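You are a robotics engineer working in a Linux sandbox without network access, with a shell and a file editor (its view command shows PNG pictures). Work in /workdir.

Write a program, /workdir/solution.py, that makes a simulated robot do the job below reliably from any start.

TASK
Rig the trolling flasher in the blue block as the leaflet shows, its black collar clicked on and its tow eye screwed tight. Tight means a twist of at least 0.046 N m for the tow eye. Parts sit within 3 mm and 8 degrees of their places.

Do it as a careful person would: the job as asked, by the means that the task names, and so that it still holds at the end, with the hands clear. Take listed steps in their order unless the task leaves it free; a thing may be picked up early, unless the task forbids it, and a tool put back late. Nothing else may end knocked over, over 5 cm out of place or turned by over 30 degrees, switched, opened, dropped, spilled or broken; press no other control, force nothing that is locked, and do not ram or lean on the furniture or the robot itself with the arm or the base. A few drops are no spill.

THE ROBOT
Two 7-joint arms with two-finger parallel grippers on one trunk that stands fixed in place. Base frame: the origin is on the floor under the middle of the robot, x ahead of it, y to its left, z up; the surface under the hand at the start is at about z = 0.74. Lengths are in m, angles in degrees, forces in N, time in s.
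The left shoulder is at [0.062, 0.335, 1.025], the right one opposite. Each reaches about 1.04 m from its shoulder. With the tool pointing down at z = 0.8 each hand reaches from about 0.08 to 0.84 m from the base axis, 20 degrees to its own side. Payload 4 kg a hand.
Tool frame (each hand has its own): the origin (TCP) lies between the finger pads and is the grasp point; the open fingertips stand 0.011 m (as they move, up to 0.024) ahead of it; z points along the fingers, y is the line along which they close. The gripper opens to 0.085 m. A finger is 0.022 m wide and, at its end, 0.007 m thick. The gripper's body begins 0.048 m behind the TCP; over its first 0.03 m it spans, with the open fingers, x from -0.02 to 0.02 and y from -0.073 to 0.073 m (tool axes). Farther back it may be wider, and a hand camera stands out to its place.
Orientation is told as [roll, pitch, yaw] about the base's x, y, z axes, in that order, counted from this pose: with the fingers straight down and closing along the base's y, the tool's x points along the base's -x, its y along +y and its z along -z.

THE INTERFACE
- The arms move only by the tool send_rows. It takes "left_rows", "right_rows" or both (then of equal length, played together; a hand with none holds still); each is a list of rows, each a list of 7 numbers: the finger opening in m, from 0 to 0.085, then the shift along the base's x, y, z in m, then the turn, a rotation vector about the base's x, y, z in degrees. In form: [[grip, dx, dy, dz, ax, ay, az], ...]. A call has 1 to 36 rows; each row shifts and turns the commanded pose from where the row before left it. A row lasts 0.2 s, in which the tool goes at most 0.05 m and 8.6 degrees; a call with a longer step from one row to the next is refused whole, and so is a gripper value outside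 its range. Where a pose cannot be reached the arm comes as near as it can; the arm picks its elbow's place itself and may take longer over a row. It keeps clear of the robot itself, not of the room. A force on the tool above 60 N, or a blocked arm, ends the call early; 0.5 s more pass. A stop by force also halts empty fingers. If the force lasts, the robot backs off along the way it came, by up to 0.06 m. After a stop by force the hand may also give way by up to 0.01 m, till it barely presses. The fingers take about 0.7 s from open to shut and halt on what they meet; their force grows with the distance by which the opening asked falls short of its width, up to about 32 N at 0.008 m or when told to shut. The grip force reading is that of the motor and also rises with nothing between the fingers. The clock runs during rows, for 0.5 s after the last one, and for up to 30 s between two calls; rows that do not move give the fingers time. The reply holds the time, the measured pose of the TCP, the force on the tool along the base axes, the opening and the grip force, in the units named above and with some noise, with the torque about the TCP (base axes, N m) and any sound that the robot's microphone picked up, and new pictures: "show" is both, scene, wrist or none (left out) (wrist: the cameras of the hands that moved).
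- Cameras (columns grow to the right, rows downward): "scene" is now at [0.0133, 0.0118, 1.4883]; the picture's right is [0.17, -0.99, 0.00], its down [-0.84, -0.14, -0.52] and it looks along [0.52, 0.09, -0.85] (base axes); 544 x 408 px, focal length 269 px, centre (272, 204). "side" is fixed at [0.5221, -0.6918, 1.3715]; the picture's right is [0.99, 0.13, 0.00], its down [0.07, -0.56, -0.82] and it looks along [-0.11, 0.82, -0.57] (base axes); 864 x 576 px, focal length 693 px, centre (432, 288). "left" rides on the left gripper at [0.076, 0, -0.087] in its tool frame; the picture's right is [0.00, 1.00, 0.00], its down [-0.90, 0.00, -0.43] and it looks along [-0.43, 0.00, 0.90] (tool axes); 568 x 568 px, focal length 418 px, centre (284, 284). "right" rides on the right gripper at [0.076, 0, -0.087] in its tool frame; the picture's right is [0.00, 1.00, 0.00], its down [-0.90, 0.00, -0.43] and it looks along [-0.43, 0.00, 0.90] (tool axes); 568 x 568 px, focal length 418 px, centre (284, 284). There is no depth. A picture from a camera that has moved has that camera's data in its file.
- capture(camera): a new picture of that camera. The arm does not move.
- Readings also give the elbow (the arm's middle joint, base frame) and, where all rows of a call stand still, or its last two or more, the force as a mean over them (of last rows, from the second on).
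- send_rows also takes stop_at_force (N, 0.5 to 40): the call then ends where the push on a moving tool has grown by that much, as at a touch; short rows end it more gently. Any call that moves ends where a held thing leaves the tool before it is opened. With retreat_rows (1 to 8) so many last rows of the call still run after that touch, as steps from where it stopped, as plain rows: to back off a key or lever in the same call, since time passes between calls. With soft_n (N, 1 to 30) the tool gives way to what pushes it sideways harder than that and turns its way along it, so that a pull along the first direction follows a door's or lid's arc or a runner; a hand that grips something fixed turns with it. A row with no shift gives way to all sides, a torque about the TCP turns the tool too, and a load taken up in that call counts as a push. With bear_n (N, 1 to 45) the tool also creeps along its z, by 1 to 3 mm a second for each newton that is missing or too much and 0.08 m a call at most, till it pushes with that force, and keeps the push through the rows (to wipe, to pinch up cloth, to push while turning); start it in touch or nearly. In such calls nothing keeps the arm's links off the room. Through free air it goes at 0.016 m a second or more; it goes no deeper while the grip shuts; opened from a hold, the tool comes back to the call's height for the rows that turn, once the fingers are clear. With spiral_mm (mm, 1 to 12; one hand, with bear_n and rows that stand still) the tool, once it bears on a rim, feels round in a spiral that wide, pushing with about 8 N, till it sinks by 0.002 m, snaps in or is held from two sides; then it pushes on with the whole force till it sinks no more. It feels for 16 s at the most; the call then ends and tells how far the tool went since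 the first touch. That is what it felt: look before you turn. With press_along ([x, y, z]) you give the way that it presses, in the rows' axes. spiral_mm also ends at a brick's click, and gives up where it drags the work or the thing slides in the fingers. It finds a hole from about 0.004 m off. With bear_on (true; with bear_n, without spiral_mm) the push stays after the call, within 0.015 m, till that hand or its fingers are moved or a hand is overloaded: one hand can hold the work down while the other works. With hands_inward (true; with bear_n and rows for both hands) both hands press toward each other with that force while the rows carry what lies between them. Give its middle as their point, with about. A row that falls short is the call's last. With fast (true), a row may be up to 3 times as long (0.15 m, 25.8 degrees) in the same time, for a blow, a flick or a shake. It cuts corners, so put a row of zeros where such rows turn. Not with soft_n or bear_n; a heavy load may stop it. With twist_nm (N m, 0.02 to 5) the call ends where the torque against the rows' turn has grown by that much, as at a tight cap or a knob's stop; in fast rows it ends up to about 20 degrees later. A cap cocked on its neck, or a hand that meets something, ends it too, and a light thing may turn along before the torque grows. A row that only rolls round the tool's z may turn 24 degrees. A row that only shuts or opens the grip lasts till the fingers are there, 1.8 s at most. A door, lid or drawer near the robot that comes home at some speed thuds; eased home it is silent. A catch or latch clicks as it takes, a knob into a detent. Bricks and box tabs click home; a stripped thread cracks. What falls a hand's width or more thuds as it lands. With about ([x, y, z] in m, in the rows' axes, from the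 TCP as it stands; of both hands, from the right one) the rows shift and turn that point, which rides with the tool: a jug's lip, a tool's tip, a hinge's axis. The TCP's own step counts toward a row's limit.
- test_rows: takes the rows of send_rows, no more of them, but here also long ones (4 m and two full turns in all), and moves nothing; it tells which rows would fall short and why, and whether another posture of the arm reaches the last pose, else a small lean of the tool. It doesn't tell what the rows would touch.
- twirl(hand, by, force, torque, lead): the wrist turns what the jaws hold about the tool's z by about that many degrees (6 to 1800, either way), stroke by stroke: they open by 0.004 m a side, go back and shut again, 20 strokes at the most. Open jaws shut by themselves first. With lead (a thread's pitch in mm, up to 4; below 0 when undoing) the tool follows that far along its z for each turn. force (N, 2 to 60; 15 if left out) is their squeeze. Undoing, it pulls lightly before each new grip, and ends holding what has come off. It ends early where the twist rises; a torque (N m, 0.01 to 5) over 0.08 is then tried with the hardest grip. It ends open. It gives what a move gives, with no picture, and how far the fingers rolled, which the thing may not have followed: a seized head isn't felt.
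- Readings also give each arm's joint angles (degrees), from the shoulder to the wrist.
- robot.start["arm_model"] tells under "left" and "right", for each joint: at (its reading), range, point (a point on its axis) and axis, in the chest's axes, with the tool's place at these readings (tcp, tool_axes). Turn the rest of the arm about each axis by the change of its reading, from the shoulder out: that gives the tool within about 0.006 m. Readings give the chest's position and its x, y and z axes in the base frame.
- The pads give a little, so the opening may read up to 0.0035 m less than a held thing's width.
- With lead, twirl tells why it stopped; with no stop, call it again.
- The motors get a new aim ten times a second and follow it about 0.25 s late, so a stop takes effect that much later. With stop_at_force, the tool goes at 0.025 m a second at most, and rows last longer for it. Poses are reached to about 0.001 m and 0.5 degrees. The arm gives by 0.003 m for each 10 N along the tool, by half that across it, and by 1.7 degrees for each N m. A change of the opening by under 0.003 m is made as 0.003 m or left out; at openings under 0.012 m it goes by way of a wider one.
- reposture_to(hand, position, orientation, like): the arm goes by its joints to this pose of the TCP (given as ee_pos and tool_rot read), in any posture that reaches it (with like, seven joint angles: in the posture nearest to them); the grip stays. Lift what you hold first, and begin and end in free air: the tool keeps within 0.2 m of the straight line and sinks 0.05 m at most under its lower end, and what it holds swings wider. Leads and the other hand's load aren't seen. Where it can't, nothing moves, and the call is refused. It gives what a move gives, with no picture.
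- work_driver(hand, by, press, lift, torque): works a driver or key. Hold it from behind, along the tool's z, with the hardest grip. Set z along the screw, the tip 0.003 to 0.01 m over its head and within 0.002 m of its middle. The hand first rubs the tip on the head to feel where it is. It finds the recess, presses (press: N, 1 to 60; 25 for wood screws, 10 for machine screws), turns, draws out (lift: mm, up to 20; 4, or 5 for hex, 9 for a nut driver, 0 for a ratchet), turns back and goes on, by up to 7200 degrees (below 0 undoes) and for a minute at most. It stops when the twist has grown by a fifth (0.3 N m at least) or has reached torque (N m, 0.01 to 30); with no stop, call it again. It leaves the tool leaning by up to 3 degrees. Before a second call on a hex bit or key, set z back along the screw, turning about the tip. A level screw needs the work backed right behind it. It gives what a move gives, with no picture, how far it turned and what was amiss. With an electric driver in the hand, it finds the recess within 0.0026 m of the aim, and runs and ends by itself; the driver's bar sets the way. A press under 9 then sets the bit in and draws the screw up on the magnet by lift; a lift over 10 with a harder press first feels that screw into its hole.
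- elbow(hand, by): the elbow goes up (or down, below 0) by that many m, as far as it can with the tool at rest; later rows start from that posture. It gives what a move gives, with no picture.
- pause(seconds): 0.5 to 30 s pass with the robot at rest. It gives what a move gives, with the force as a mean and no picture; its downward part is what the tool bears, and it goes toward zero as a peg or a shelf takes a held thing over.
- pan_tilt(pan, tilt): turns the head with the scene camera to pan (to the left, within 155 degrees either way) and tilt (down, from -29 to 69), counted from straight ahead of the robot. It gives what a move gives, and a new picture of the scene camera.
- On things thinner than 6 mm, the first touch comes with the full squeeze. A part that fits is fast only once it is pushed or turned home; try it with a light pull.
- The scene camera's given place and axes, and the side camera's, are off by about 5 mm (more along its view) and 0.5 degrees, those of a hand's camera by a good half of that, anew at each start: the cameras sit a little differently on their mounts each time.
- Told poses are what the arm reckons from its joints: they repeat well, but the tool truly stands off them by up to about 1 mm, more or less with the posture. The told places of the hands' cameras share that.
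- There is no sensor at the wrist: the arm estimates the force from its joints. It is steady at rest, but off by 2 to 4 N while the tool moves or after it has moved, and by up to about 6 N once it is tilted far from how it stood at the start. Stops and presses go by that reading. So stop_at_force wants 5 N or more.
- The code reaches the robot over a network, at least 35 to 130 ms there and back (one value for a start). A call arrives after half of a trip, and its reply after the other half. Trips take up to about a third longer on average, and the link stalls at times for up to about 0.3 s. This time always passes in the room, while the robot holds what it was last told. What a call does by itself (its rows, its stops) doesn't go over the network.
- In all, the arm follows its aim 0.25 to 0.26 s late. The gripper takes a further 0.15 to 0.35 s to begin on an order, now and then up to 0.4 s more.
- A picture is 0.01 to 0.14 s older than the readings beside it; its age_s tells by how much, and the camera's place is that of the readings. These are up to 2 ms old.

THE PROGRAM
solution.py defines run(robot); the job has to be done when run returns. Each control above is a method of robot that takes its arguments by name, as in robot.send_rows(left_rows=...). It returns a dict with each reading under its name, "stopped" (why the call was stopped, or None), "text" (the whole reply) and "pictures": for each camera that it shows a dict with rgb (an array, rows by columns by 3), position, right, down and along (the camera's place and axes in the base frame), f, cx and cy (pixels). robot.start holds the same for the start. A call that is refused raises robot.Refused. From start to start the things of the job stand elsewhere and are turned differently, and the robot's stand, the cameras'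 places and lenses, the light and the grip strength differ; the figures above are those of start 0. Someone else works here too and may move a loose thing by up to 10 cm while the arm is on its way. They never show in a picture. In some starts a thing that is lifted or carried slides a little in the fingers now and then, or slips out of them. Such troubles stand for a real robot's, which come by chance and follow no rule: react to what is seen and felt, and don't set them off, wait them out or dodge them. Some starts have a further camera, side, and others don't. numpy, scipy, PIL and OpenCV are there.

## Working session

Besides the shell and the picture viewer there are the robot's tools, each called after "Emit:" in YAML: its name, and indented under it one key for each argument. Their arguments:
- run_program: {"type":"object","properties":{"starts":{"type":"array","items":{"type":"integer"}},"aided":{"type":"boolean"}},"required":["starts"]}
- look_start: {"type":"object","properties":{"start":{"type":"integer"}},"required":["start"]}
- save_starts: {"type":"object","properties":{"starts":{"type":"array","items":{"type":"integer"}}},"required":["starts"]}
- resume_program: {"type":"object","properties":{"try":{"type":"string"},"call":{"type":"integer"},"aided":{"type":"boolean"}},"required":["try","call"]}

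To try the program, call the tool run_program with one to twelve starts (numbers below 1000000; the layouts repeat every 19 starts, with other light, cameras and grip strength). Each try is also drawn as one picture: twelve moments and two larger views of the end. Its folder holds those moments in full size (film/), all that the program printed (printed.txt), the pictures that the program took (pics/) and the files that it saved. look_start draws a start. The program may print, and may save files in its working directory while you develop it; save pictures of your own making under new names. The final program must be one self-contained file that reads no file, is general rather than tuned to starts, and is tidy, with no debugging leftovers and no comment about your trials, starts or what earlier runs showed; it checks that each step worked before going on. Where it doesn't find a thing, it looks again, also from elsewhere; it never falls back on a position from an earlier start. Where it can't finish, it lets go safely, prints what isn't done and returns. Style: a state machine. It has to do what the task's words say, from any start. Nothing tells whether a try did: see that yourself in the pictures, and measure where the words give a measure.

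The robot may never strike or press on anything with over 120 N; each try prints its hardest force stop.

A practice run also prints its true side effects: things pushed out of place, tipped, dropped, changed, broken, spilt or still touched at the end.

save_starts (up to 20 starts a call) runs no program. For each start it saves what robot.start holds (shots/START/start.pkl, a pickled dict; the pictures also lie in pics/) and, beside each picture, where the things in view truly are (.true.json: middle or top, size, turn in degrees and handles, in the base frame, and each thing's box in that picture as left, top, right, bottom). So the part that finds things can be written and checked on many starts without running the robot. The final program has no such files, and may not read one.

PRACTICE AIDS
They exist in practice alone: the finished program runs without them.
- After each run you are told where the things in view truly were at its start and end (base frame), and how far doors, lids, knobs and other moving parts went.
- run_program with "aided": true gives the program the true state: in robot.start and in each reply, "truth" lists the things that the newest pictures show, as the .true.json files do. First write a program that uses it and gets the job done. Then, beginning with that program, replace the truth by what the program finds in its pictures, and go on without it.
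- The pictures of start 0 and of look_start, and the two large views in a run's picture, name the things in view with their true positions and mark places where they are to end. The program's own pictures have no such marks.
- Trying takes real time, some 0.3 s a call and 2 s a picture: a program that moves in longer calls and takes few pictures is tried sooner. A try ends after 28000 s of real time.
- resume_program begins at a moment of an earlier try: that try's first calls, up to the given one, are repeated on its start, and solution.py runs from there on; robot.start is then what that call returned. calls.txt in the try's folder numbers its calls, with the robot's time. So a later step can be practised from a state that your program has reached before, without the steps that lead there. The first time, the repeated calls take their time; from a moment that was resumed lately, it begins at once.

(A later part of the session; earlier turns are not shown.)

```bash
cd /workdir && cat src/c_shapes.py src/d_world.py
```

```text
# ---------------------------------------------------------------- shapes (sizes in mm)

def circle(count):
    angles = (np.arange(count) + 0.5) * 2 * np.pi / count
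    return np.c_[np.cos(angles), np.sin(angles), np.zeros(count)]


def ring_edge(radius, z):
    out = circle(int(np.clip(radius / MM * 3, 16, 48)))
    return out * radius + UP * z, np.cross(UP, out), out


class Round:
    """A turned, convex piece: (radius, height) from its foot up, round a bore with chamfered mouths."""

    def __init__(self, outline, bore=0.0, mouths=(0.7, 0.7), place=None):
        self.r, self.z = np.array(outline, float).T * MM
        self.bore, self.mouths, self.place = bore * MM, np.array(mouths) * MM, place or Pose()
        r, z = np.r_[0, self.r, 0], np.r_[self.z[0], self.z, self.z[-1]]
        self.normals = unit(np.c_[np.diff(z), -np.diff(r)])
        self.anchors = np.c_[r[:-1], z[:-1]]
        self.corners = np.concatenate([circle(20) * r + UP * z for r, z in zip(self.r, self.z)])

    def edges(self, eye):
        pieces = []
        for k, (r, z) in enumerate(zip(self.r, self.z)):
            points, tangents, out = ring_edge(r, z)
            below, above = (n[0] * (out @ eye - r) + n[1] * (eye[2] - z) > 0 for n in self.normals[k:k + 2])
            keep = below | above if self.normals[k] @ self.normals[k + 1] < 0.5 else below != above
            pieces.append((points[keep], tangents[keep]))
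        for k, (nr, nz) in enumerate(self.normals[1:-1]):
            cosine = (self.r[k] - nz * (eye[2] - self.z[k]) / max(nr, 1e-6)) / max(np.hypot(*eye[:2]), 1e-6)
            for angle in np.arctan2(eye[1], eye[0]) + np.array([1, -1]) * np.arccos(cosine) if abs(cosine) < 1 else ():
                out = np.array([np.cos(angle), np.sin(angle), 0])
                a, b = (out * self.r[j] + UP * self.z[j] for j in (k, k + 1))
                pieces.append(segment(a, b, int(np.clip(norm(b - a) / (1.5 * MM), 1, 40))))
        if self.bore:
            pieces += [ring_edge(self.bore, z)[:2] for z in (self.z[0] + self.mouths[0], self.z[-1] - self.mouths[1])]
        return stack(pieces)

    def holds(self, points):
        r, z = np.hypot(points[..., 0], points[..., 1]), points[..., 2]
        mouth = np.maximum(0, np.maximum(self.z[0] + self.mouths[0] - z, z - self.z[-1] + self.mouths[1]))
        inner = self.bore + mouth + 0.1 * MM if self.bore else -1
        return (z > self.z[0]) & (z < self.z[-1]) & (r > inner) & (r < np.interp(z, self.z, self.r) - 0.15 * MM)

    def draw(self, mask, pixels):
        patch = fill(np.zeros_like(mask), cv2.convexHull(pixels(self.corners)))
        if self.bore > 3 * MM:
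            ends = [fill(np.zeros_like(mask), pixels(circle(20) * self.bore + UP * z)) for z in self.z[[0, -1]]]
            patch &= ~(ends[0] & ends[1])
        mask |= patch

    def cloud(self):
        points = []
        for z in np.linspace(self.z[0], self.z[-1], int((self.z[-1] - self.z[0]) / (5 * MM)) + 2):
            outer = np.interp(z, self.z, self.r)
            for r in np.arange(outer, 0, -8 * MM):
                points.append(circle(int(r / MM * 1.3) + 3) * r + UP * z)
        return np.concatenate(points)


class Rod(Round):
    """A stretch of the shaft; only its two sides count as edges."""

    def __init__(self, low, high):
        super().__init__([(1.95, low), (1.95, high)])

    def edges(self, eye):
        side, count = unit(np.cross(UP, eye)) * self.r[0], int(np.clip((self.z[1] - self.z[0]) / (2 * MM), 8, 50))
        return stack([segment(way + UP * self.z[0], way + UP * self.z[1], count) for way in (side, -side)])


class Box:
    def __init__(self, low, high, place=None):
        self.low, self.high, self.place = np.array(low) * MM, np.array(high) * MM, place or Pose()
        self.corners = np.array([np.where([i & 1, i & 2, i & 4], self.high, self.low) for i in range(8)])

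    def edges(self, eye):
        pairs = [(self.corners[i], self.corners[i | bit]) for bit in (1, 2, 4) for i in range(8) if not i & bit]
        return stack([segment(a, b, int(np.clip(norm(b - a) / (2.5 * MM), 2, 16))) for a, b in pairs])

    def holds(self, points):
        return np.all((points > self.low + 0.1 * MM) & (points < self.high - 0.1 * MM), axis=-1)

    def draw(self, mask, pixels):
        fill(mask, cv2.convexHull(pixels(self.corners)))

    def cloud(self):
        axes = [np.linspace(a, b, int((b - a) / (6 * MM)) + 2) for a, b in zip(self.low, self.high)]
        grid = np.stack(np.meshgrid(*axes), -1).reshape(-1, 3)
        return grid[~self.holds(grid)]


class Sheet:
    """A thin flat piece, given by its rim and a round hole."""

    def __init__(self, rim, place=None, bore=0.0):
        self.corners, self.place, self.bore = np.c_[rim, np.zeros(len(rim))] * MM, place or Pose(), bore * MM

    def edges(self, eye):
        pairs = zip(self.corners, np.roll(self.corners, -1, 0))
        rim = [segment(a, b, max(1, round(norm(b - a) / (3 * MM)))) for a, b in pairs]
        return stack(rim + [ring_edge(self.bore, 0)[:2]] * (self.bore > 0))

    def holds(self, points):
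        return np.zeros(points.shape[:-1], bool)

    def draw(self, mask, pixels):
        fill(mask, pixels(self.corners))

    def cloud(self):
        low, high = self.corners.min(0), self.corners.max(0)
        step = max(5 * MM, norm(high - low) / 30)
        grid = np.mgrid[low[0]:high[0]:step, low[1]:high[1]:step, 0:1].reshape(3, -1).T
        rim = (self.corners[:, :2] / MM).astype(np.float32)
        inside = np.array([cv2.pointPolygonTest(rim, tuple(point[:2] / MM), True) > 1 for point in grid])
        return np.concatenate([self.edges(None)[0][::2], grid[inside & (norm(grid) > self.bore)]])


def fill(mask, polygon):
    return cv2.fillPoly(mask, [np.round(np.reshape(polygon, (-1, 2)) * 16).astype(np.int32)], 1, shift=4)


class Shape:
    """A thing made of pieces; its z is its axis, counted from its foot."""

    SIGHT_STEPS = np.array([0.5, 1, 1.7, 2.6, 3.8, 5.5, 8, 11, 15, 19, 24, 30, 38, 48]) * MM

    def __init__(self, *pieces, face=None):
        self.pieces, self.face = pieces, face
        self.corners = np.concatenate([piece.place(piece.corners) for piece in pieces])
        self.cloud = np.concatenate([piece.place(piece.cloud()) for piece in pieces])
        self.height = self.corners[:, 2].max()
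        self.middle = UP * self.height / 2
        self.radius = norm(self.corners - self.middle).max()

    def showing(self, R):
        """What shows of it: of a mirror-bright part that stands, its top face alone."""
        return self.face if self.face and lean(R[:, 2]) < 20 else self

    def edges(self, eye):
        """Edge points that can be seen from eye, and their directions."""
        found = []
        for piece in self.pieces:
            points, tangents = piece.edges(piece.place.local(eye))
            found.append((piece.place(points), tangents @ piece.place.R.T))
        points, tangents = stack(found)
        sight = unit(eye - points)
        line = points[:, None] + self.SIGHT_STEPS[:, None] * sight[:, None]
        hidden = np.any([piece.holds(piece.place.local(line)).any(1) for piece in self.pieces], axis=0)
        keep = ~hidden & (abs((sight * tangents).sum(1)) < 0.995)
        return points[keep], tangents[keep]

    def draw(self, view, pose, mask=None, corner=(0, 0)):
        mask = np.zeros(view.size[::-1], np.uint8) if mask is None else mask
        for piece in self.pieces:
            frame = pose @ piece.place
            piece.draw(mask, lambda points: (view.project(frame(points)) - corner).astype(np.float32))
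        return mask

    def raised(self, height):
        """Its pieces, moved up along its axis."""
        pieces = [copy.copy(piece) for piece in self.pieces]
        for piece in pieces:
            piece.place = piece.place.shifted(UP * height)
        return pieces

    def resting(self, R, xy, floor):
        """The pose with these axes whose middle is over xy and that touches the floor."""
        return Pose(at_height(xy - R @ self.middle, floor - (self.corners @ R[2]).min()), R)


def star_rim():
    arc = np.radians(np.linspace(-40.9, 40.9, 15))
    side = np.c_[90 - 60.1 * np.cos(arc), 60.1 * np.sin(arc)]
    return np.concatenate([side @ spin(angle)[:2, :2].T for angle in (0, 90, 180, 270)])


def leaf_rim():
    z = np.linspace(0, 80, 17)
    half = np.sqrt(59.4 ** 2 - (z - 40) ** 2) - 43.9
    return np.r_[np.c_[half, z], np.c_[-half, z][-2:0:-1]]


ON_EDGE = turn([np.pi / 2, 0, 0])
BORE = 2.35
BEAD = Shape(Round([(4.4, 0), (5.9, 1.5), (6.5, 3.8), (6.5, 6.2), (5.9, 8.5), (4.4, 10)], BORE))
KEEL = Shape(Round([(7, 0), (9, 2.2), (9, 13.8), (7, 16)], BORE))
BUSH = Shape(Round([(12.5, 0), (13, 0.5), (13, 7.2), (12.2, 8)], BORE, (0.7, 0)),
             Round([(7.2, 8), (7.2, 17), (6.3, 18)], BORE, (0, 0.7)))
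COLLAR = Shape(Round([(12.4, 0), (13, 0.6), (13, 6.9), (12.4, 7.5)], 7.5, (0.5, 0.5)))
CARRIER = Shape(Round([(7.5, 0), (7.5, 33.3), (6.8, 34)], BORE),
                *[Box((7, -3.35, 0), (35.5, 3.35, 21), Pose(R=spin(angle))) for angle in (0, 90, 180, 270)])
TUBE = Shape(Round([(5, 0), (5.5, 0.5), (5.5, 50.3), (5, 50.8)], BORE))
HOOD = Shape(Round([(31, 0), (31, 8.3), (30.3, 9)], BORE, (0.7, 0)), Round([(7.8, 9), (7.8, 18.3), (7.1, 19)], BORE, (0, 0.7)))
CONE = Shape(Round([(9.5, 0), (10, 0.5), (10, 6), (5.5, 15)], BORE), face=Shape(Round([(5.5, 13), (5.5, 15)], BORE)))
EYE = Shape(Round([(6, 0), (6.4, 2.5), (6.4, 9.5), (3.5, 11.8)]),
            Round([(5.7, -1), (6.4, -0.4), (6.4, 0.4), (5.7, 1)], 4.4, (0, 0), Pose([0, 0, 17 * MM], ON_EDGE)))
STAR = Shape(Sheet(star_rim(), Pose(UP * 0.8 * MM), bore=22))
LEAF = Shape(Sheet(leaf_rim(), Pose(R=ON_EDGE)))
SHAFT = Shape(Box((-5.7, -2, 0), (5.7, 2, 22)), Round([(5, 22), (5, 25)]), Rod(25, 223))
BLOCK = Shape(Box((-50, -35, 0), (50, 35, 22)))
EASEL = Pose(R=turn([0, np.radians(-68), 0]))
LEAFLET = Shape(Sheet([(0, -210), (60, -210), (60, 210), (0, 210)], EASEL))
BOARD = Shape(Box((-150, -380, -18), (150, 380, 0)))

# What belongs to a thing and stays when it is taken, in that thing's frame.
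STANDS = {
    LEAFLET: Shape(*[Sheet([(-3, y), (305, y), (305, y + 115), (-3, y + 115)], EASEL) for y in range(-230, 230, 115)]),
    BLOCK: Shape(*[Box((near, -24, 0), (near + 12, 24, 8), Pose(R=spin(90 * k))) for k, near in enumerate((50, 35, 50, 35))]),
    SHAFT: Shape(*[Box((top, -half, z - 6), (14, half, z + 6)) for top, half in ((2, 15), (-7, 5)) for z in (94, 164)]),
    STAR: Shape(Round([(14, -20), (14, 0)]), Round([(7, 0), (7, 8)])),
    LEAF: Shape(Box((-16, -22.5, -6), (16, 22.5, 0)), Box((-14, -4, 0), (14, 4, 16)))}


def hand_boxes(opening):
    """The hand as boxes in the tool frame: pads, fingers, links, body, camera and wrist."""
    face, tip = opening / 2 / MM, fingertip(opening) / MM
    sided = [((-11, face, tip - 37.5), (11, face + 6.5, tip)),
             ((-8, face + 6, tip - 22), (8, face + 13, tip - 2)),
             ((-14, face + 1, tip - 50), (14, face + 20, tip - 22)),
             ((-20, min(face, 8), -62), (20, face / 2 + 46, tip - 47))]
    boxes = sided + [((a[0], -b[1], a[2]), (b[0], -a[1], b[2])) for a, b in sided]
    boxes += [((-20, -73, -105), (20, 73, -52)), ((-38, -42, -150), (38, 42, -100)), ((-56, -20, -123), (-34, 20, -84)),
              ((60, -18, -118), (99, 18, -83)), ((30, -48, -172), (84, 48, -135)), ((-46, -46, -260), (46, 46, -150)),
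              ((-75, -75, -385), (75, 75, -260))]
    return np.array(boxes) * MM


def finger_mask(view):
    """The pixels of a hand's picture that its own fingers cover."""
    mask = np.zeros(view.size[::-1], np.uint8)
    for low, high in hand_boxes(view.opening)[:9]:
        fill(mask, cv2.convexHull(view.project(view.tool(Box(low / MM, high / MM).corners)).astype(np.float32)))
    return cv2.dilate(mask, np.ones((5, 5), np.uint8))


# ---------------------------------------------------------------- fitting shapes to pictures

def seen_edges(shape, pose, view):
    points, tangents = shape.edges(pose.local(view.camera.p))
    uv, normals = view.outline(pose(points), tangents @ pose.R.T)
    keep = view.contains(uv, 6)
    if view.bench:
        keep &= (pose(points)[:, 2] > BOARD_Z - 3 * MM) | (view.bench.inset(view.hit(uv, BOARD_Z)) < -0.5 * MM)
    pixel = np.round(uv[keep]).astype(int)
    keep[keep] = view.covered[pixel[:, 1], pixel[:, 0]] == 0
    return points[keep], uv[keep], normals[keep]


def fit(shape, pose, views, shift, tilt, reaches=(6, 4, 3, 2, 2), prior=None, pivot=None):
    """Fits a shape's edges to pictures; shift (m) and tilt (degrees) say how far it may be off the prior.

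    Gives the pose and the share of its edges that were found.
    """
    prior = prior or pose
    pivot = shape.middle if pivot is None else pivot
    sigma = np.r_[np.broadcast_to(shift, 3), np.radians(np.broadcast_to(tilt, 3))]
    base = Pose(prior(pivot), prior.R)
    x = np.r_[pose(pivot) - base.p, rotvec(pose.R @ prior.R.T)]
    share = 0.0

    def placed(x):
        return base.nudged(x) @ Pose(-pivot)

    for reach in reaches:
        marks = []
        for view in views:
            points, uv, normals = seen_edges(shape, placed(x), view)
            if len(points) > 3:
                offset, strength = view.nearest_edges(uv, normals, reach)
                marks.append((view, points, uv + normals * offset[:, None], normals, strength))
        if not marks:
            return pose, 0.0

        def misses(x):
            now = placed(x)
            return np.concatenate([((view.project(now(points)) - target) * normals).sum(1)
                                   for view, points, target, normals, _ in marks])

        strength = np.concatenate([mark[4] for mark in marks])
        for _ in range(2):
            weight = np.clip(strength / 0.04, 0, 1) / np.sqrt(1 + (3 * misses(x) / reach) ** 2) / 1.2
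            x = refine(lambda x: misses(x) * weight, x, sigma, 1)
        share = np.mean(np.clip(strength / 0.025, 0, 1) * np.exp(-0.5 * (misses(x) / 0.9) ** 2))
    return placed(x), share


def best_move(shape, pose, views, moves, pivot=None):
    """Tries a grid spanned by two small moves (shift and turn), and gives the pose with the most contrast at its edges."""
    pivot = shape.middle if pivot is None else pivot

    def moved(u):
        return Pose(pose(pivot), pose.R).nudged(np.asarray(u) @ moves) @ Pose(-pivot)

    seen = []
    for view in views:
        points, uv, normals = seen_edges(shape, pose, view)
        if len(points) > 5:
            flow = np.stack([view.project(moved(u)(points)) - view.project(moved(-u)(points)) for u in np.eye(2)], 1) / 2
            seen.append((view, uv, normals, flow))
    if not seen:
        return pose
    count = int(np.clip(max(norm(flow).max() for *_, flow in seen), 3, 45))
    grid = np.mgrid[-count:count + 1, -count:count + 1].reshape(2, -1).T / count
    grid = grid[norm(grid) <= 1]
    merit = 0
    for view, uv, normals, flow in seen:
        spots = uv[:, None] + grid @ flow
        g = norm(sample(view.img, spots + normals[:, None]) - sample(view.img, spots - normals[:, None]))
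        merit = merit + np.sqrt(np.minimum(g, 0.15)).mean(0)
    return moved(grid[(merit * (1 - 0.08 * norm(grid) ** 2)).argmax()])


def shifts(*ways):
    return np.c_[ways, np.zeros((len(ways), 3))]


LEVEL = np.eye(3)[:2]


# ---------------------------------------------------------------- the kit and the bench

WALLS = np.array([0.42, 0.57])  # how far behind and left of the board's middle the arms may go
THREAD_TILT = 52


class Kind:
    """A sort of part. It is gripped where it is width wide, at height hold; the pads reach dip below that.

    On the shaft it sinks over the part below and takes up rise. Let go with a lean under rock, it falls on its foot;
    knocked over, it leans by lying. Its stand holds it at height perch over the board. A fit of sure finds it.
    """

    def __init__(self, name, shape, colour, width=0, hold=0, dip=0, rise=None, sink=0, spins=range(0, 360, 15),
                 tilt=THREAD_TILT, rock=24, lying=90, perch=0, sure=0.45):
        self.name, self.shape, self.colour, self.spins, self.tilt = name, shape, colour, spins, tilt
        self.width, self.hold, self.dip, self.sink, self.perch = np.array([width, hold, dip, sink, perch]) * MM
        self.rise = shape.height - self.sink if rise is None else rise * MM
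        self.rock, self.lying, self.sure = rock, lying, sure
        self.unlike = colour if colour in ("red", "green", "orange") else "foreign"
        self.reversible = shape in (BEAD, KEEL, COLLAR, TUBE)


# In the order in which they are looked for: the plainest first.
KINDS = {kind.name: kind for kind in [
    Kind("leaflet", LEAFLET, "paper", sure=0.3),
    Kind("block", BLOCK, "blue"),
    Kind("leaf hood", HOOD, "orange", 15.6, 14.5, 4.6, sink=5.4, rock=42),
    Kind("leaf carrier", CARRIER, "orange", 15, 28, 6, rock=40),
    Kind("red bead", BEAD, "red", 13, 5, 4.3),
    Kind("green bead", BEAD, "green", 13, 5, 4.3, sure=0.57),
    Kind("disc star", STAR, "grey", 61, 0.6, 6, rise=1.2, spins=(0, 90, 180, 270), perch=21),
    Kind("shaft", SHAFT, "grey", 4, 46, 11, spins=(0, 180), tilt=58, perch=8.3),
    Kind("star bush", BUSH, "white", 26, 4.5, 3.7, rise=8.2, rock=40, lying=121),
    Kind("collar", COLLAR, "black", 26, 4.2, 3.2, rise=8.4, rock=42),
    Kind("keel weight", KEEL, "grey", 18, 8, 7),
    Kind("core tube", TUBE, "white", 11, 12, 9, rock=6),
    Kind("leaf", LEAF, "grey", 1.2, 70, 8, rise=0, spins=(0,), tilt=-8, perch=6, sure=0.32),
    Kind("tow eye", EYE, "brass", 12.8, 7, 4, tilt=0),
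    Kind("nose cone", CONE, "grey", 20, 3.6, 2.9, rock=34, lying=116)]}


class Body:
    def __init__(self, shape, pose):
        self.shape, self.pose = shape, pose

    @property
    def middle(self):
        return self.pose(self.shape.middle)

    @property
    def cloud(self):
        return self.pose(self.shape.cloud)


class Thing(Body):
    def __init__(self, kind, pose):
        super().__init__(kind.shape, pose)
        self.kind, self.slot, self.measured = kind, None, False

    @property
    def stands(self):
        return self.shape is SHAFT or lean(self.pose.axis) < 42

    @property
    def way_off(self):
        """The direction in which the fingers come to it and lift it."""
        return self.pose.axis if lean(self.pose.axis) < 42 else UP

    def ends(self):
        """Its pose, and the one with the other end up if that is all the same."""
        reverse = Pose(UP * self.shape.height, np.diag([1.0, -1.0, -1.0]))
        return [self.pose, self.pose @ reverse][:1 + self.kind.reversible]


def box_gaps(boxes, points):
    """Least distance from points to boxes; below zero inside."""
    if not len(points):
        return 1.0
    q = np.maximum(boxes[:, None, 0] - points, points - boxes[:, None, 1])
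    return (norm(np.maximum(q, 0)) + np.minimum(q.max(2), 0)).min()


def box_corners(boxes):
    choice = np.array([[i & 1, i & 2, i & 4] for i in range(8)]) > 0
    return np.where(choice, boxes[:, None, 1], boxes[:, None, 0]).reshape(-1, 3)


class Bench:
    """The board on the table with the fixtures, the loose parts and the rig."""

    def __init__(self, board):
        self.board, self.half = board, BOARD.corners.max(0)[:2]
        self.fixtures, self.loose, self.rig = [], [], []
        self.rim = board(Sheet(np.array([[-1, -1], [1, -1], [1, 1], [-1, 1]]) * self.half / MM).edges(None)[0])

    def inset(self, points):
        """How far inside the board's edge points lie."""
        return (self.half - abs(self.board.local(points)[..., :2])).min(-1)

    def floor(self, points):
        return np.where(self.inset(points) > 0, BOARD_Z, TABLE_Z)

    def rim_near(self, thing):
        """The board's edge, where it rises above a thing's foot."""
        return self.rim if self.floor(thing.middle) < BOARD_Z else self.rim[:0]

    def bodies(self, *but):
        return [body for body in self.fixtures + self.loose + self.rig if body not in but]

    def cloud(self, *but):
        return np.concatenate([body.cloud for body in self.bodies(*but)])

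    def room(self, tool, boxes, cloud):
        """The gap between a hand and the nearest point of a cloud, up to 50 mm."""
        corners = tool(box_corners(boxes))
        near = np.all((cloud > corners.min(0) - 0.05) & (cloud < corners.max(0) + 0.05), axis=1)
        return min(0.05, box_gaps(boxes, tool.local(cloud[near])))

    def headroom(self, tool, boxes):
        """The gap between a hand and the board or table."""
        corners = tool(box_corners(boxes))
        return min((corners[:, 2] - self.floor(corners)).min(), self.room(tool, boxes, self.rim))


def pinch_point(width, dip, tilt, x=None):
    """The point between the pads that the lowest corner of a tilted hand passes by dip; x may set it to one side."""
    sine, cosine = np.sin(np.radians(tilt)), np.cos(np.radians(tilt))
    if x is None:
        x = -max(0.0, PAD_HALF - dip / (abs(sine) + cosine)) * np.clip(tilt / 25, -1, 1)
    back = (dip - PAD_HALF * abs(sine) - x * sine) / cosine
    return np.array([x, 0, fingertip(width) - back])


def upright_tilt(axis):
    """The tilt of the hand that stands up an axis given in the tool frame."""
    return np.degrees(np.arctan2(axis[0], -axis[2]))


def pinching(point, R, pinch):
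    """The tool pose with axes R that has its pinch point at point."""
    return Pose(point - R @ pinch, R)


def swung(pose, point, degrees):
    """A pose turned about the vertical through a point."""
    return Pose(point, spin(degrees)) @ Pose(-point) @ pose


def blend(a, b, share):
    return Pose(a.p + share * (b.p - a.p), turn(share * rotvec(b.R @ a.R.T)) @ a.R)


def spread(poses, step=0.015):
    """Poses at small steps along a path."""
    dense = []
    for a, b in zip(poses, poses[1:]):
        count = int(max(norm(b.p - a.p), 0.15 * norm(rotvec(b.R @ a.R.T))) / step) + 1
        dense += [blend(a, b, k / count) for k in range(count)]
    return dense + [poses[-1]]
```

```bash
cd /workdir && cat src/e2_survey.py src/e_motion.py src/f_grasp.py
```

```text
# ---------------------------------------------------------------- finding things

def tints(rgb):
    """Log ratios of red to green and of green to blue, and log brightness."""
    r, g, b = np.moveaxis(np.log(np.asarray(rgb, np.float32) + 6), -1, 0)
    return np.stack([r - g, g - b, (r + g + b) / 3], -1)


def fixed_view(picture):
    return View(picture, Pose(picture["position"], np.array([picture[axis] for axis in ("right", "down", "along")]).T))


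def find_board(view):
    """Roughly where the board lies: the patch of its size that is warmest against what is round it."""
    cell = 0.005
    x, y = np.mgrid[0:1.1:cell, -0.9:0.9:cell]
    uv = view.project(np.dstack([x, y, np.full_like(x, BOARD_Z)]))
    tint = tints(sample(view.rgb, uv))
    warmth = tint[..., 0] + tint[..., 1]
    seen = view.contains(uv)
    warmth = np.clip(warmth - np.median(warmth[seen]), -0.25, 0.35) * seen
    size = tuple(np.round(BOARD.corners.max(0)[1::-1] * 2 / cell).astype(int))
    wider = (size[0] + 12, size[1] + 12)
    best = (-np.inf, None)
    for yaw in range(-20, 21, 2):
        to_grid = cv2.getRotationMatrix2D((x.shape[1] / 2, x.shape[0] / 2), yaw, 1)
        turned = cv2.warpAffine(warmth, to_grid, x.shape[::-1], flags=cv2.WARP_INVERSE_MAP)
        merit = 2 * cv2.boxFilter(turned, -1, size, normalize=False) - cv2.boxFilter(turned, -1, wider, normalize=False)
        row, column = np.unravel_index(merit.argmax(), merit.shape)
        if merit.max() > best[0]:
            column, row = to_grid @ [column, row, 1]
            best = merit.max(), Pose([x[0, 0] + row * cell, y[0, 0] + column * cell, BOARD_Z], spin(yaw))
    return best[1]


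HUES = {"wood": (0.0, 0.0, 0.035, 0.04), "brown": (0.15, 0.05, 0.07, 0.08), "table": (-0.32, -0.18, 0.04, 0.04),
        "grey": (-0.12, -0.22, 0.055, 0.07), "blue": (-0.29, -0.43, 0.045, 0.05), "orange": (0.53, 0.3, 0.11, 0.25),
        "red": (1.0, -0.08, 0.25, 0.12), "green": (-0.62, 0.6, 0.17, 0.22), "brass": (0.03, 0.55, 0.09, 0.22)}


def colour_maps(view, board):
    """How likely each pixel has each colour. Hues are means and spreads of the tints, counted from the board's."""
    tint = tints(cv2.GaussianBlur(view.rgb, (0, 0), 0.6))
    on_board = (BOARD.draw(view, board) > 0) & (view.covered == 0)
    a, b, light = np.moveaxis(tint - np.median(tint[on_board] if on_board.any() else tint[0], axis=0), -1, 0)
    odds = {name: (1 + (((a - a0) / da) ** 2 + ((b - b0) / db) ** 2) / 8) ** -5 / np.sqrt(da * db)
            for name, (a0, b0, da, db) in HUES.items()}
    total = sum(odds.values())
    maps = {name: (each / total).astype(np.float32) for name, each in odds.items()}
    blurred_rim = cv2.morphologyEx(BOARD.draw(view, board), cv2.MORPH_GRADIENT, np.ones((3, 3))) > 0
    maps["grey"][blurred_rim] *= 0.5
    maps["white"] = maps["grey"] * np.clip((light + 0.7) / 0.3, 0, 1)
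    maps["black"] = maps["grey"] * np.clip((-0.3 - light) / 0.3, 0, 1)
    maps["paper"] = (1 - maps["table"]) * (view.hit(np.dstack(np.meshgrid(*map(np.arange, view.size))), BOARD_Z)[..., 0] > board.p[0] + 0.155)
    maps["foreign"] = 1 - maps["wood"] - maps["brown"] - maps["table"]
    return maps


def some(points, count):
    return points[np.random.default_rng(0).permutation(len(points))[:count]]


def probes(shape, R):
    """Points of a shape that has these axes, and points just outside its plan; from the floor under its middle."""
    pose = shape.resting(R, np.zeros(3), 0.0)
    face = shape.showing(R)
    cloud = pose(face.cloud)
    size = int(shape.radius / MM) + 8
    plan = np.zeros((2 * size, 2 * size), np.uint8)
    for piece in face.pieces:
        piece.draw(plan, lambda points: ((pose @ piece.place)(points)[:, 1::-1] / MM + size).astype(np.float32))
    gap = cv2.distanceTransform(1 - plan, cv2.DIST_L2, 5)
    around = (np.argwhere(abs(gap - 3) < 0.5) - size) * MM
    around = some(around, 80)
    nearest = norm(around[:, None] - cloud[:, :2]).argmin(1)
    depth = cv2.distanceTransform(plan, cv2.DIST_L2, 5)
    inner = []
    for piece in face.pieces:
        points = (pose @ piece.place)(piece.cloud())
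        depths = depth[tuple(np.round(points[:, :2] / MM + size).astype(int).T)]
        inner.append(points[depths >= min(2, depths.max() / 2)])
    return some(np.concatenate(inner), 80), np.c_[around, cloud[nearest, 2]], cloud


class Search:
    """Looks for things in some pictures, over a patch of the bench that is cut into cells."""

    LAYER, LAYERS = 4 * MM, 27

    def __init__(self, bench, views, middle, half, cell):
        self.bench, self.views, self.cell = bench, [copy.copy(view) for view in views], cell
        self.maps = [colour_maps(view, bench.board) for view in views]
        for view in self.views:
            view.bench = bench
        self.corner, self.counts = middle[:2] - half, (2 * np.broadcast_to(half, 2) / cell).astype(int)
        self.spots = np.c_[self.corner + cell * np.argwhere(np.ones(self.counts)), np.zeros(self.counts.prod())]
        self.floor = np.where(bench.inset(self.spots) > 2 * MM, BOARD_Z, TABLE_Z).reshape(self.counts)

    def explain(self, *bodies):
        """Takes the pixels of known things out of the search."""
        for view, body in itertools.product(self.views, bodies):
            if view.camera.local(body.pose(body.shape.corners))[:, 2].min() > 0.01:
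                view.covered = view.covered | cv2.dilate(body.shape.draw(view, body.pose), np.ones((5, 5), np.uint8))

    def explain_room(self):
        """Takes wide grey or blue areas beside the board out of the search."""
        for view, maps in zip(self.views, self.maps):
            size = int(0.032 * view.f / (view.camera.p[2] - TABLE_Z)) | 1
            beside = (maps["grey"] + maps["blue"] > 0.5) & (BOARD.draw(view, self.bench.board) == 0)
            wide = cv2.blur(beside.astype(np.float32), (size, size)) > 0.9
            view.covered = view.covered | cv2.dilate(wide.astype(np.uint8), np.ones((size + 4, size + 4), np.uint8))

    def volume(self, colour):
        """For each cell at each height, how much the pictures agree that it has a colour."""
        sums = np.zeros((self.LAYERS, *self.counts, 2), np.float32)
        for view, maps in zip(self.views, self.maps):
            seen = np.dstack([maps[colour], np.ones_like(maps[colour])]) * (view.covered == 0)[..., None]
            lens = np.array([[view.f, 0, view.centre[0]], [0, view.f, view.centre[1]], [0, 0, 1]]) @ view.camera.R.T
            beside = seen * (1 - BOARD.draw(view, self.bench.board))[..., None]
            for k, z in enumerate(TABLE_Z + self.LAYER * np.arange(self.LAYERS)):
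                origin = at_height(self.corner, z) - view.camera.p
                sums[k] += cv2.warpPerspective(seen if z > BOARD_Z - 3 * MM else beside, lens @ np.c_[[0, self.cell, 0], [self.cell, 0, 0], origin],
                                               self.counts[::-1].tolist(), flags=cv2.WARP_INVERSE_MAP | cv2.INTER_LINEAR)
        return sums[..., 0] / (sums[..., 1] + 0.15)

    def cells(self, spots, points):
        index = np.round((spots[:, None, :2] + points[:, :2] - self.corner) / self.cell).astype(int)
        return np.clip(index[..., 0], 0, self.counts[0] - 1), np.clip(index[..., 1], 0, self.counts[1] - 1)

    def read(self, volume, spots, heights, points):
        layer = np.round((heights[:, None] + points[:, 2] - TABLE_Z) / self.LAYER).astype(int)
        return volume[(np.clip(layer, 0, self.LAYERS - 1), *self.cells(spots, points))]

    def best_place(self, kind, R, downhill, spots, inside, outside):
        """Where a part with these axes agrees best with the colours: the merit and the pose."""
        inner, around, cloud = probes(kind.shape, R)
        low = np.r_[some(cloud[cloud[:, 2] < BOARD_Z - TABLE_Z], 150), np.zeros((1, 3))]
        floor = (self.bench.floor(spots) if downhill is None else np.full(len(spots), TABLE_Z)) + kind.perch
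        rough = self.read(inside, spots, floor, inner[:12]).mean(1) - self.read(outside, spots, floor, around[::8]).mean(1)
        spots = spots[np.argsort(-rough)[:400]]
        for step in kind.shape.radius * np.array([1 / 8, 1 / 16, 1 / 32, 0, 0]):
            floor = (self.floor[self.cells(spots, low)] - low[:, 2]).max(1)
            steady = abs(floor - (self.bench.floor(spots) if downhill is None else TABLE_Z)) < 4 * MM
            floor += kind.perch
            merit = self.read(inside, spots, floor, inner).mean(1) * (1 - self.read(outside, spots, floor, around).mean(1))
            best = (merit * steady).argmax()
            found = merit[best] * steady[best], kind.shape.resting(R, spots[best], floor[best])
            spots = spots[best] + np.mgrid[-3:4, -3:4, 0:1].reshape(3, -1).T * max(step, self.cell / 2)
        return found

    def guesses(self, kind):
        """For each way that a part may lie: the merit of its best place, the pose there and the odds of that way."""
        radius, inside, outside = kind.shape.radius, self.volume(kind.colour), self.volume(kind.unlike) ** 2
        layers = int((kind.shape.height + kind.perch) / self.LAYER) + 7
        near = cv2.dilate(inside[:layers].max(0), np.ones((int(radius / self.cell) | 1,) * 2)) > 0.5
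        spots, found = self.spots[near.ravel()], []
        if kind.perch:
            spots = spots[self.bench.inset(spots) > 0.02]
        for R, odds, downhill in postures_of(kind, self.bench.board):
            places = spots
            if downhill is not None:
                places = spots[(self.bench.inset(spots + downhill * radius) < 0) & (self.bench.inset(spots - downhill * radius) > 0)]
            if len(places):
                found.append((*self.best_place(kind, R, downhill, places, inside, outside), odds))
        return sorted(found, key=lambda guess: -guess[0] * guess[2])

    def agreement(self, kind, pose):
        """How well a part's outline encloses its colour, with bare ground round it."""
        shape, sums = kind.shape.showing(pose.R), np.full((2, 2), 1e-6)
        for view, maps in zip(self.views, self.maps):
            uv = view.project(pose(shape.corners))
            gap = int(min(2.5 * MM * view.f / norm(pose.p - view.camera.p), 10)) + 2
            low, high = (np.clip(corner, 0, view.size).astype(int) for corner in (uv.min(0) - gap, uv.max(0) + gap + 1))
            if np.all(high > low):
                crop, blank = np.s_[low[1]:high[1], low[0]:high[0]], np.zeros((high - low)[::-1], np.uint8)
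                inside, free = shape.draw(view, pose, blank.copy(), low), view.covered[crop] == 0
                if pose(shape.corners)[:, 2].min() < BOARD_Z - 0.008 and self.bench.inset(pose(shape.middle)) < 0:
                    free &= BOARD.draw(view, self.bench.board, blank, low) == 0
                away = cv2.distanceTransform(1 - inside, cv2.DIST_L2, 3)
                for k, (zone, likely) in enumerate(((away == 0, maps[kind.colour][crop]),
                                                    ((away > 1) & (away <= gap), 1 - maps[kind.unlike][crop] ** 2))):
                    sums[k] += likely[zone & free].sum(), (zone & free).sum()
        return np.prod(sums[:, 0] / (sums[:, 1] + 3))

    def rate(self, kind, pose, odds):
        """Fits a guess to the pictures; gives how well it then agrees with them, and its pose."""
        tilt = [0.01, 0.01, 5] if abs(pose.axis[2]) > 0.999 or kind.perch else 6
        if kind.shape is SHAFT:
            pose = best_move(SHAFT, pose, self.views, shifts(pose.axis * 0.025, np.cross(UP, pose.axis) * 0.002))
        elif self.cell < 1.5 * MM and kind.shape.radius > 0.02:
            pose = best_move(kind.shape, pose, self.views, shifts(*LEVEL * 0.004))
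        reaches = (4, 3, 2, 2) if self.cell > 1.5 * MM else (9, 6, 4, 2, 2)
        pose, share = fit(kind.shape.showing(pose.R), pose, self.views, [0.002, 0.002, 0.001], tilt, reaches)
        return odds * np.sqrt(share * self.agreement(kind, pose)), pose

    def find(self, kind, known=()):
        """The most likely part of a kind, which may still be at a known pose; and how well it fits the pictures."""
        guesses = self.guesses(kind)
        count = 8 if self.cell > 1.5 * MM else 60
        tries = [(pose, odds) for k, (merit, pose, odds) in enumerate(guesses)
                 if merit > 0.6 * guesses[0][0] and (k < count or odds == 1 and k < 3 * count)]
        rated = [self.rate(kind, *each) for each in tries + [(pose, 0.95) for pose in known]]
        quality, pose = max(rated, key=lambda each: each[0], default=(0.0, None))
        return pose and Thing(kind, pose), quality


def postures_of(kind, board):
    """The ways a part may lie: its axes, how likely that is, and the way it leans off the board's edge if it does."""
    shape = kind.shape
    if shape is SHAFT:
        return [(spin(board.yaw + yaw) @ turn([0, np.pi / 2, 0]), 1, None) for yaw in range(0, 360, 90)]
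    yaws = {STAR: range(0, 90, 6), CARRIER: range(0, 90, 9), EYE: range(0, 180, 45), BLOCK: (0, 90), LEAF: (0, 90),
            LEAFLET: range(-30, 31, 2)}.get(shape, (0,))
    upright = [spin(board.yaw + yaw) for yaw in yaws]
    ways = [(R, 1, None) for R in upright]
    if shape not in (STAR, BLOCK, LEAF, LEAFLET):
        rolls = {EYE: {90: 0.99, 45: 0.9, 135: 0.9, 0: 0.9}, CARRIER: {45: 0.9}}.get(shape, {0: 0.9})
        for yaw, roll in itertools.product(range(0, 180 if kind.reversible else 360, 15), rolls):
            ways.append((spin(yaw) @ turn([0, np.radians(kind.lying), 0]) @ spin(roll), rolls[roll], None))
    if shape in (CARRIER, HOOD, COLLAR):
        for side, angle, R in itertools.product(range(0, 360, 90), (15, 25, 35), upright):
            downhill = heading(board.yaw + side)
            ways.append((turn(np.cross(UP, downhill) * np.radians(angle)) @ R, 0.95, downhill))
    return ways


# ---------------------------------------------------------------- moving about

PARKED = np.array([0.0, 0, 0, 52, 0, 95, 0])


def joint_line(a, b, step):
    return np.linspace(a, b, int(abs(b - a).max() / step) + 2)[1:]


class Mover:
    """Takes the hands from place to place, clear of the things on the bench and of the walls round it.

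    Long ways are made by the joints, short ones by rows.
    """

    def __init__(self, robot):
        self.robot = robot
        self.arms = [Arm(robot, "right"), Arm(robot, "left")]
        self.bench = None

    def hull(self, arm):
        """Boxes round a hand and what it holds."""
        boxes = hand_boxes(arm.opening if arm.load else max(arm.grip, arm.opening))
        if arm.load and arm.load.shape is SHAFT:
            line = arm.held(UP * np.linspace(0, SHAFT.height, 24)[:, None])
            return np.concatenate([boxes, np.stack([line - 6 * MM, line + 6 * MM], 1)])
        if arm.load:
            corners = arm.held(arm.load.shape.corners)
            return np.concatenate([boxes, [[corners.min(0), corners.max(0)]]])
        return boxes

    def roomy(self, arm, track):
        """Whether the forearm and hand keep off the walls, the robot and what stands tall, along a joint path."""
        if track is None:
            return False
        cloud = self.bench.cloud(arm.load)
        tall = cloud[cloud[:, 2] > 0.92][::3]
        posts = np.array([[0, 0], *[each.chain.shoulder[:2] for each in self.arms]])
        here = arm.chain.forward(arm.joints)[1][3:, :2].max(0)
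        walls = np.maximum(self.bench.board.p[:2] + WALLS, here + 0.02)
        for q in track[::-2]:
            tool, points, _ = arm.chain.forward(q)
            forearm, fist = np.linspace(points[3], points[5], 6), np.linspace(points[5], tool.p, 5)
            limb = np.concatenate([forearm, fist])
            if np.any(limb[:, :2] > walls) or points[3, 2] < arm.chain.shoulder[2] + 0.07:
                return False
            if norm(limb[:, :2]).min() < 0.16 or norm(fist[:, None, :2] - posts).min() < 0.15:
                return False
            if len(tall) and norm(forearm[:, None] - tall).min() < 0.075:
                return False
        return True

    def postures(self, arm, poses):
        """Postures at the first of some poses, from which the arm can go through the others."""
        path = spread(poses)
        return (q for q in arm.chain.postures(poses[0]) if self.roomy(arm, arm.chain.follow(q, path)))

    def reaches(self, arm, *poses):
        return next(self.postures(arm, poses), None) is not None

    def clear(self, arm, poses, margin):
        boxes, cloud = self.hull(arm), self.bench.cloud(arm.load)
        return all(min(self.bench.room(pose, boxes, cloud), self.bench.headroom(pose, boxes)) > margin for pose in poses)

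    def free_above(self, arm, pose):
        """The lowest pose over a given one that has free air all round, as far as the arm reaches."""
        for _ in range(30):
            higher = pose.shifted(UP * 0.01)
            if self.clear(arm, [pose], 0.028) or norm(arm.chain.wrist(higher)) > 0.715:
                break
            pose = higher
        return pose

    def passable(self, arm, stops):
        """Whether the arm can go by its joints from stop to stop."""
        if any(q is None for q in stops):
            return False
        track = np.concatenate([joint_line(a, b, 2.5) for a, b in zip(stops, stops[1:])])
        if not self.roomy(arm, track) or not all(arm.chain.within(q) for q in stops[1:]):
            return False
        tools = [arm.chain.forward(q)[0] for q in track]
        ends = np.array([arm.chain.forward(stops[0])[0].p, tools[-1].p])
        return all(self.clear(arm, [tool], min(0.025, norm(ends - tool.p).min() / 4)) for tool in tools[::-1])

    def joint_route(self, arm, goal):
        """The stops of the lowest way by the joints that touches nothing, or None."""
        start = arm.joints
        routes = [[start, goal]]
        for height in (0.9, 0.98, 1.05, 1.11, 1.17):
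            a, b = arm.chain.lifted(start, height), arm.chain.lifted(goal, height)
            routes += [[start, a, goal], [start, b, goal], [start, a, b, goal]]
        routes += [[start, a, PARKED, b, goal], [start, PARKED, goal]]
        for lift, bend in itertools.product((15, 30, 45), (0, 20, -15)):
            c, d = (q - [0, min(lift, q[1] + 15), 0, -bend, 0, 0, 0] for q in (start, goal))
            routes += [[start, c, b, goal], [start, a, d, goal], [start, c, d, goal], [start, c, PARKED, d, goal]]
        return next((stops for stops in routes if self.passable(arm, stops)), None)

    def ride(self, arm, stops, goal):
        """Goes along a route in hops that keep the tool near a straight line."""
        hops = [q for a, b in zip(stops, stops[1:]) if abs(b - a).max() > 1 for q in arm.chain.hops(a, b)]
        poses = [arm.chain.forward(q)[0] for q in hops[:-1]] + [goal]
        for pose, q in zip(poses, hops):
            if not arm.reposture(pose, q):
                half = (arm.joints + q) / 2
                if not (arm.reposture(arm.chain.forward(half)[0], half) and arm.reposture(pose, q)):
                    return False
        return True

    def glance(self, arm, *steps):
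        """A picture from the first of some nearby places that the hand can get to, else from where it is."""
        for step in steps:
            path = spread([arm.aim, arm.aim.shifted(step)])
            if norm(arm.chain.wrist(path[-1])) < 0.722 and self.roomy(arm, arm.chain.follow(arm.joints, path)):
                if self.clear(arm, path[-1:], 0.004):
                    return arm.look(path[-1], step=0.015)
        return arm.look()

    def look_down(self, arm, eye, target):
        """A picture taken from eye, or from a little farther out, toward a target; None if the arm can't get there."""
        arm.grip = OPEN
        for ahead, az in itertools.product((0, 0.04, 0.08), (0, 40, -40)):
            place = eye + [ahead, 0, 0]
            along = unit(target - place)
            right = unit(np.cross(along, heading(az)))
            if self.go(arm, Pose(place, np.c_[right, np.cross(along, right), along]) @ arm.mount.inverse()):
                return arm.look()
        return None

    def sweep(self, turn_number):
        """Pictures from above along the whole board, each half by the hand on its side; each turn from other places."""
        board, views = self.bench.board, []
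        for k, y in enumerate(np.linspace(0.41, -0.41, 7 + turn_number % 3)):
            eye = board([(0.08, -0.05)[(k + turn_number) % 2], y, 0.4])
            views.append(self.look_down(self.arms[int(y > 0.01)], eye, board([-0.03 * (turn_number % 2), 0.8 * y, 0])))
        return [view for view in views if view]

    def leave(self, arm):
        """Rises into free air."""
        risen = self.free_above(arm, arm.aim)
        if risen is not arm.aim:
            arm.move(risen, step=0.02)

    def go(self, arm, goal, then=()):
        """Brings a hand to a goal, in a posture from which it can go on through the poses of then; tells if it did."""
        for other in self.arms:
            if other is not arm:
                self.park(other)
        if norm(goal.p - arm.aim.p) < 0.2 and norm(rotvec(goal.R @ arm.aim.R.T)) < 0.6:
            if self.clear(arm, spread([arm.aim, goal])[1:], 0.005):
                if self.roomy(arm, arm.chain.follow(arm.joints, spread([arm.aim, goal, *then]))) and arm.move(goal):
                    return True
        self.leave(arm)
        entry = self.free_above(arm, goal)
        if not self.clear(arm, spread([entry, goal]), 0.002):
            return False
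        for q in self.postures(arm, [entry, goal, *then]):
            stops = self.joint_route(arm, q)
            if stops and self.ride(arm, stops, entry) and (entry is goal or arm.move(goal, step=0.02)):
                return True
        return False

    def travel(self, arm, goal, then=()):
        if not self.go(arm, goal, then):
            raise Trouble("the %s arm finds no way" % arm.name)

    def park(self, arm):
        """Folds an arm up out of the way."""
        if abs(arm.joints - PARKED)[[1, 3, 5]].max() < 8 and norm(arm.pose.p - arm.chain.forward(PARKED)[0].p) < 0.03:
            return
        self.leave(arm)
        stops = self.joint_route(arm, PARKED)
        if not (stops and self.ride(arm, stops, arm.chain.forward(PARKED)[0])):
            raise Trouble("the %s arm cannot make way" % arm.name)


# ---------------------------------------------------------------- ways to take a part

TILTS = np.arange(-38, 63, 4.0)  # at which the hand can work close over the board


def spread_for(width):
    """The opening with which the fingers go round a part."""
    return min(OPEN, width + 0.012)


def landing(kind, held, width):
    """How best to let a held part go over a level floor: its cost, the tool's pose and whether the part will stand."""
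    leans = np.array([lean(hand(0, tilt) @ held.axis) for tilt in TILTS])
    stands = leans.min() < kind.rock
    misses = leans if stands else abs(leans - kind.lying)
    corners, options = box_corners(hand_boxes(spread_for(width))), []
    for tilt, miss in zip(TILTS, misses):
        if miss < (kind.rock if stands else misses.min() + 10):
            pose = kind.shape.resting(hand(0, tilt) @ held.R, np.zeros(3), 0.0) @ held.inverse()
            drop = max(0.0, -pose(corners)[:, 2].min())
            options.append((drop / MM + 4 * (miss / kind.rock) ** 2, pose.shifted(UP * (drop + 0.3 * MM)), stands))
    return min(options, key=lambda option: option[0])


class Grasp:
    """A way to take a thing: the hand's axes and a spot in the thing's frame, and the point between the pads for it.

    With a final one the thing can go straight to its place; else it is set down first.
    """

    def __init__(self, pose, axes, spot, pinch, width, cost=0.0, final=True):
        self.pose, self.spot, self.width, self.cost, self.final = pose, spot, width, cost, final
        self.tool, self.pinch = pinching(spot, axes, pinch), pinch


def standing_grasps(part):
    """Ways to take a part that stands."""
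    kind, spot = part.kind, UP * part.kind.hold
    for angle in kind.spins:
        axes = hand(angle, kind.tilt)
        tilt = hand_angles(part.pose.R @ axes)[1] if kind.shape is SHAFT else kind.tilt
        yield Grasp(part.pose, axes, spot, pinch_point(kind.width, kind.dip, tilt), kind.width)
        for tilt, x in ((0, 0), (0, 7), (0, -7), (0, 8.5), (0, -8.5), (25, -6)) if kind.shape not in (SHAFT, LEAF, STAR) else ():
            pinch = pinch_point(kind.width, kind.dip, tilt, x * MM)
            yield Grasp(part.pose, hand(angle, tilt), spot, pinch, kind.width, 14 + abs(x) / 7, False)


def lying_grasps(part, floor):
    """Ways to take a part that has fallen over: across its axis, by its ends or, if nothing else fits, askew."""
    kind = part.kind
    for pose in part.ends():
        toward = azimuth(pose.axis)
        ways = [(az, UP * kind.hold, kind.width) for az in toward + np.arange(0, 360, 180 if lean(pose.axis) < 160 else 30)]
        if kind.reversible:
            ways.append((toward + 90, kind.shape.middle, kind.shape.height))
        for az, spot, width in ways:
            dip = min(pose(spot)[2] - floor - 0.7 * MM, 10 * MM)
            for tilt in (58, 52, 40, 28, 16, 8, 0, -8, -16, -24, -31, -38):
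                for x in (-7, -3.5, 0, 3.5, 7) + (-8.5, 8.5) * (tilt == 0):
                    pinch = pinch_point(width, dip, tilt, x * MM)
                    cover = fingertip(width) - pinch[2]
                    if cover < 2.5 * MM:
                        continue
                    grasp = Grasp(pose, pose.R.T @ hand(az, tilt), spot, pinch, width, max(0, 4 * MM - cover) / MM + abs(x) / 14)
                    held = grasp.tool.inverse()
                    on_shaft = upright_tilt(held.axis)
                    threads = kind.shape in (BEAD, KEEL, TUBE, CONE) and (50 < on_shaft < 67 or -39 < on_shaft < -30)
                    if threads and abs(held.axis[1]) < 0.1:
                        grasp.cost += 2 * (on_shaft < 0)
                    else:
                        cost, _, stands = landing(kind, held, width)
                        grasp.cost, grasp.final = grasp.cost + cost + (6 if stands else 20), False
                    yield grasp
    for az, (tilt, x) in itertools.product(range(0, 360, 15), ((0, -8.5), (0, 0), (0, 8.5), (30, -6), (52, -7))):
        across = (part.cloud - part.middle) @ heading(az + 90)
        spot = part.middle + heading(az + 90) * (across.max() + across.min()) / 2
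        pinch = pinch_point(np.ptp(across), spot[2] - floor - 0.7 * MM, tilt, x * MM)
        yield Grasp(part.pose, part.pose.R.T @ hand(az, tilt), part.pose.local(spot), pinch, np.ptp(across), 45, False)
```

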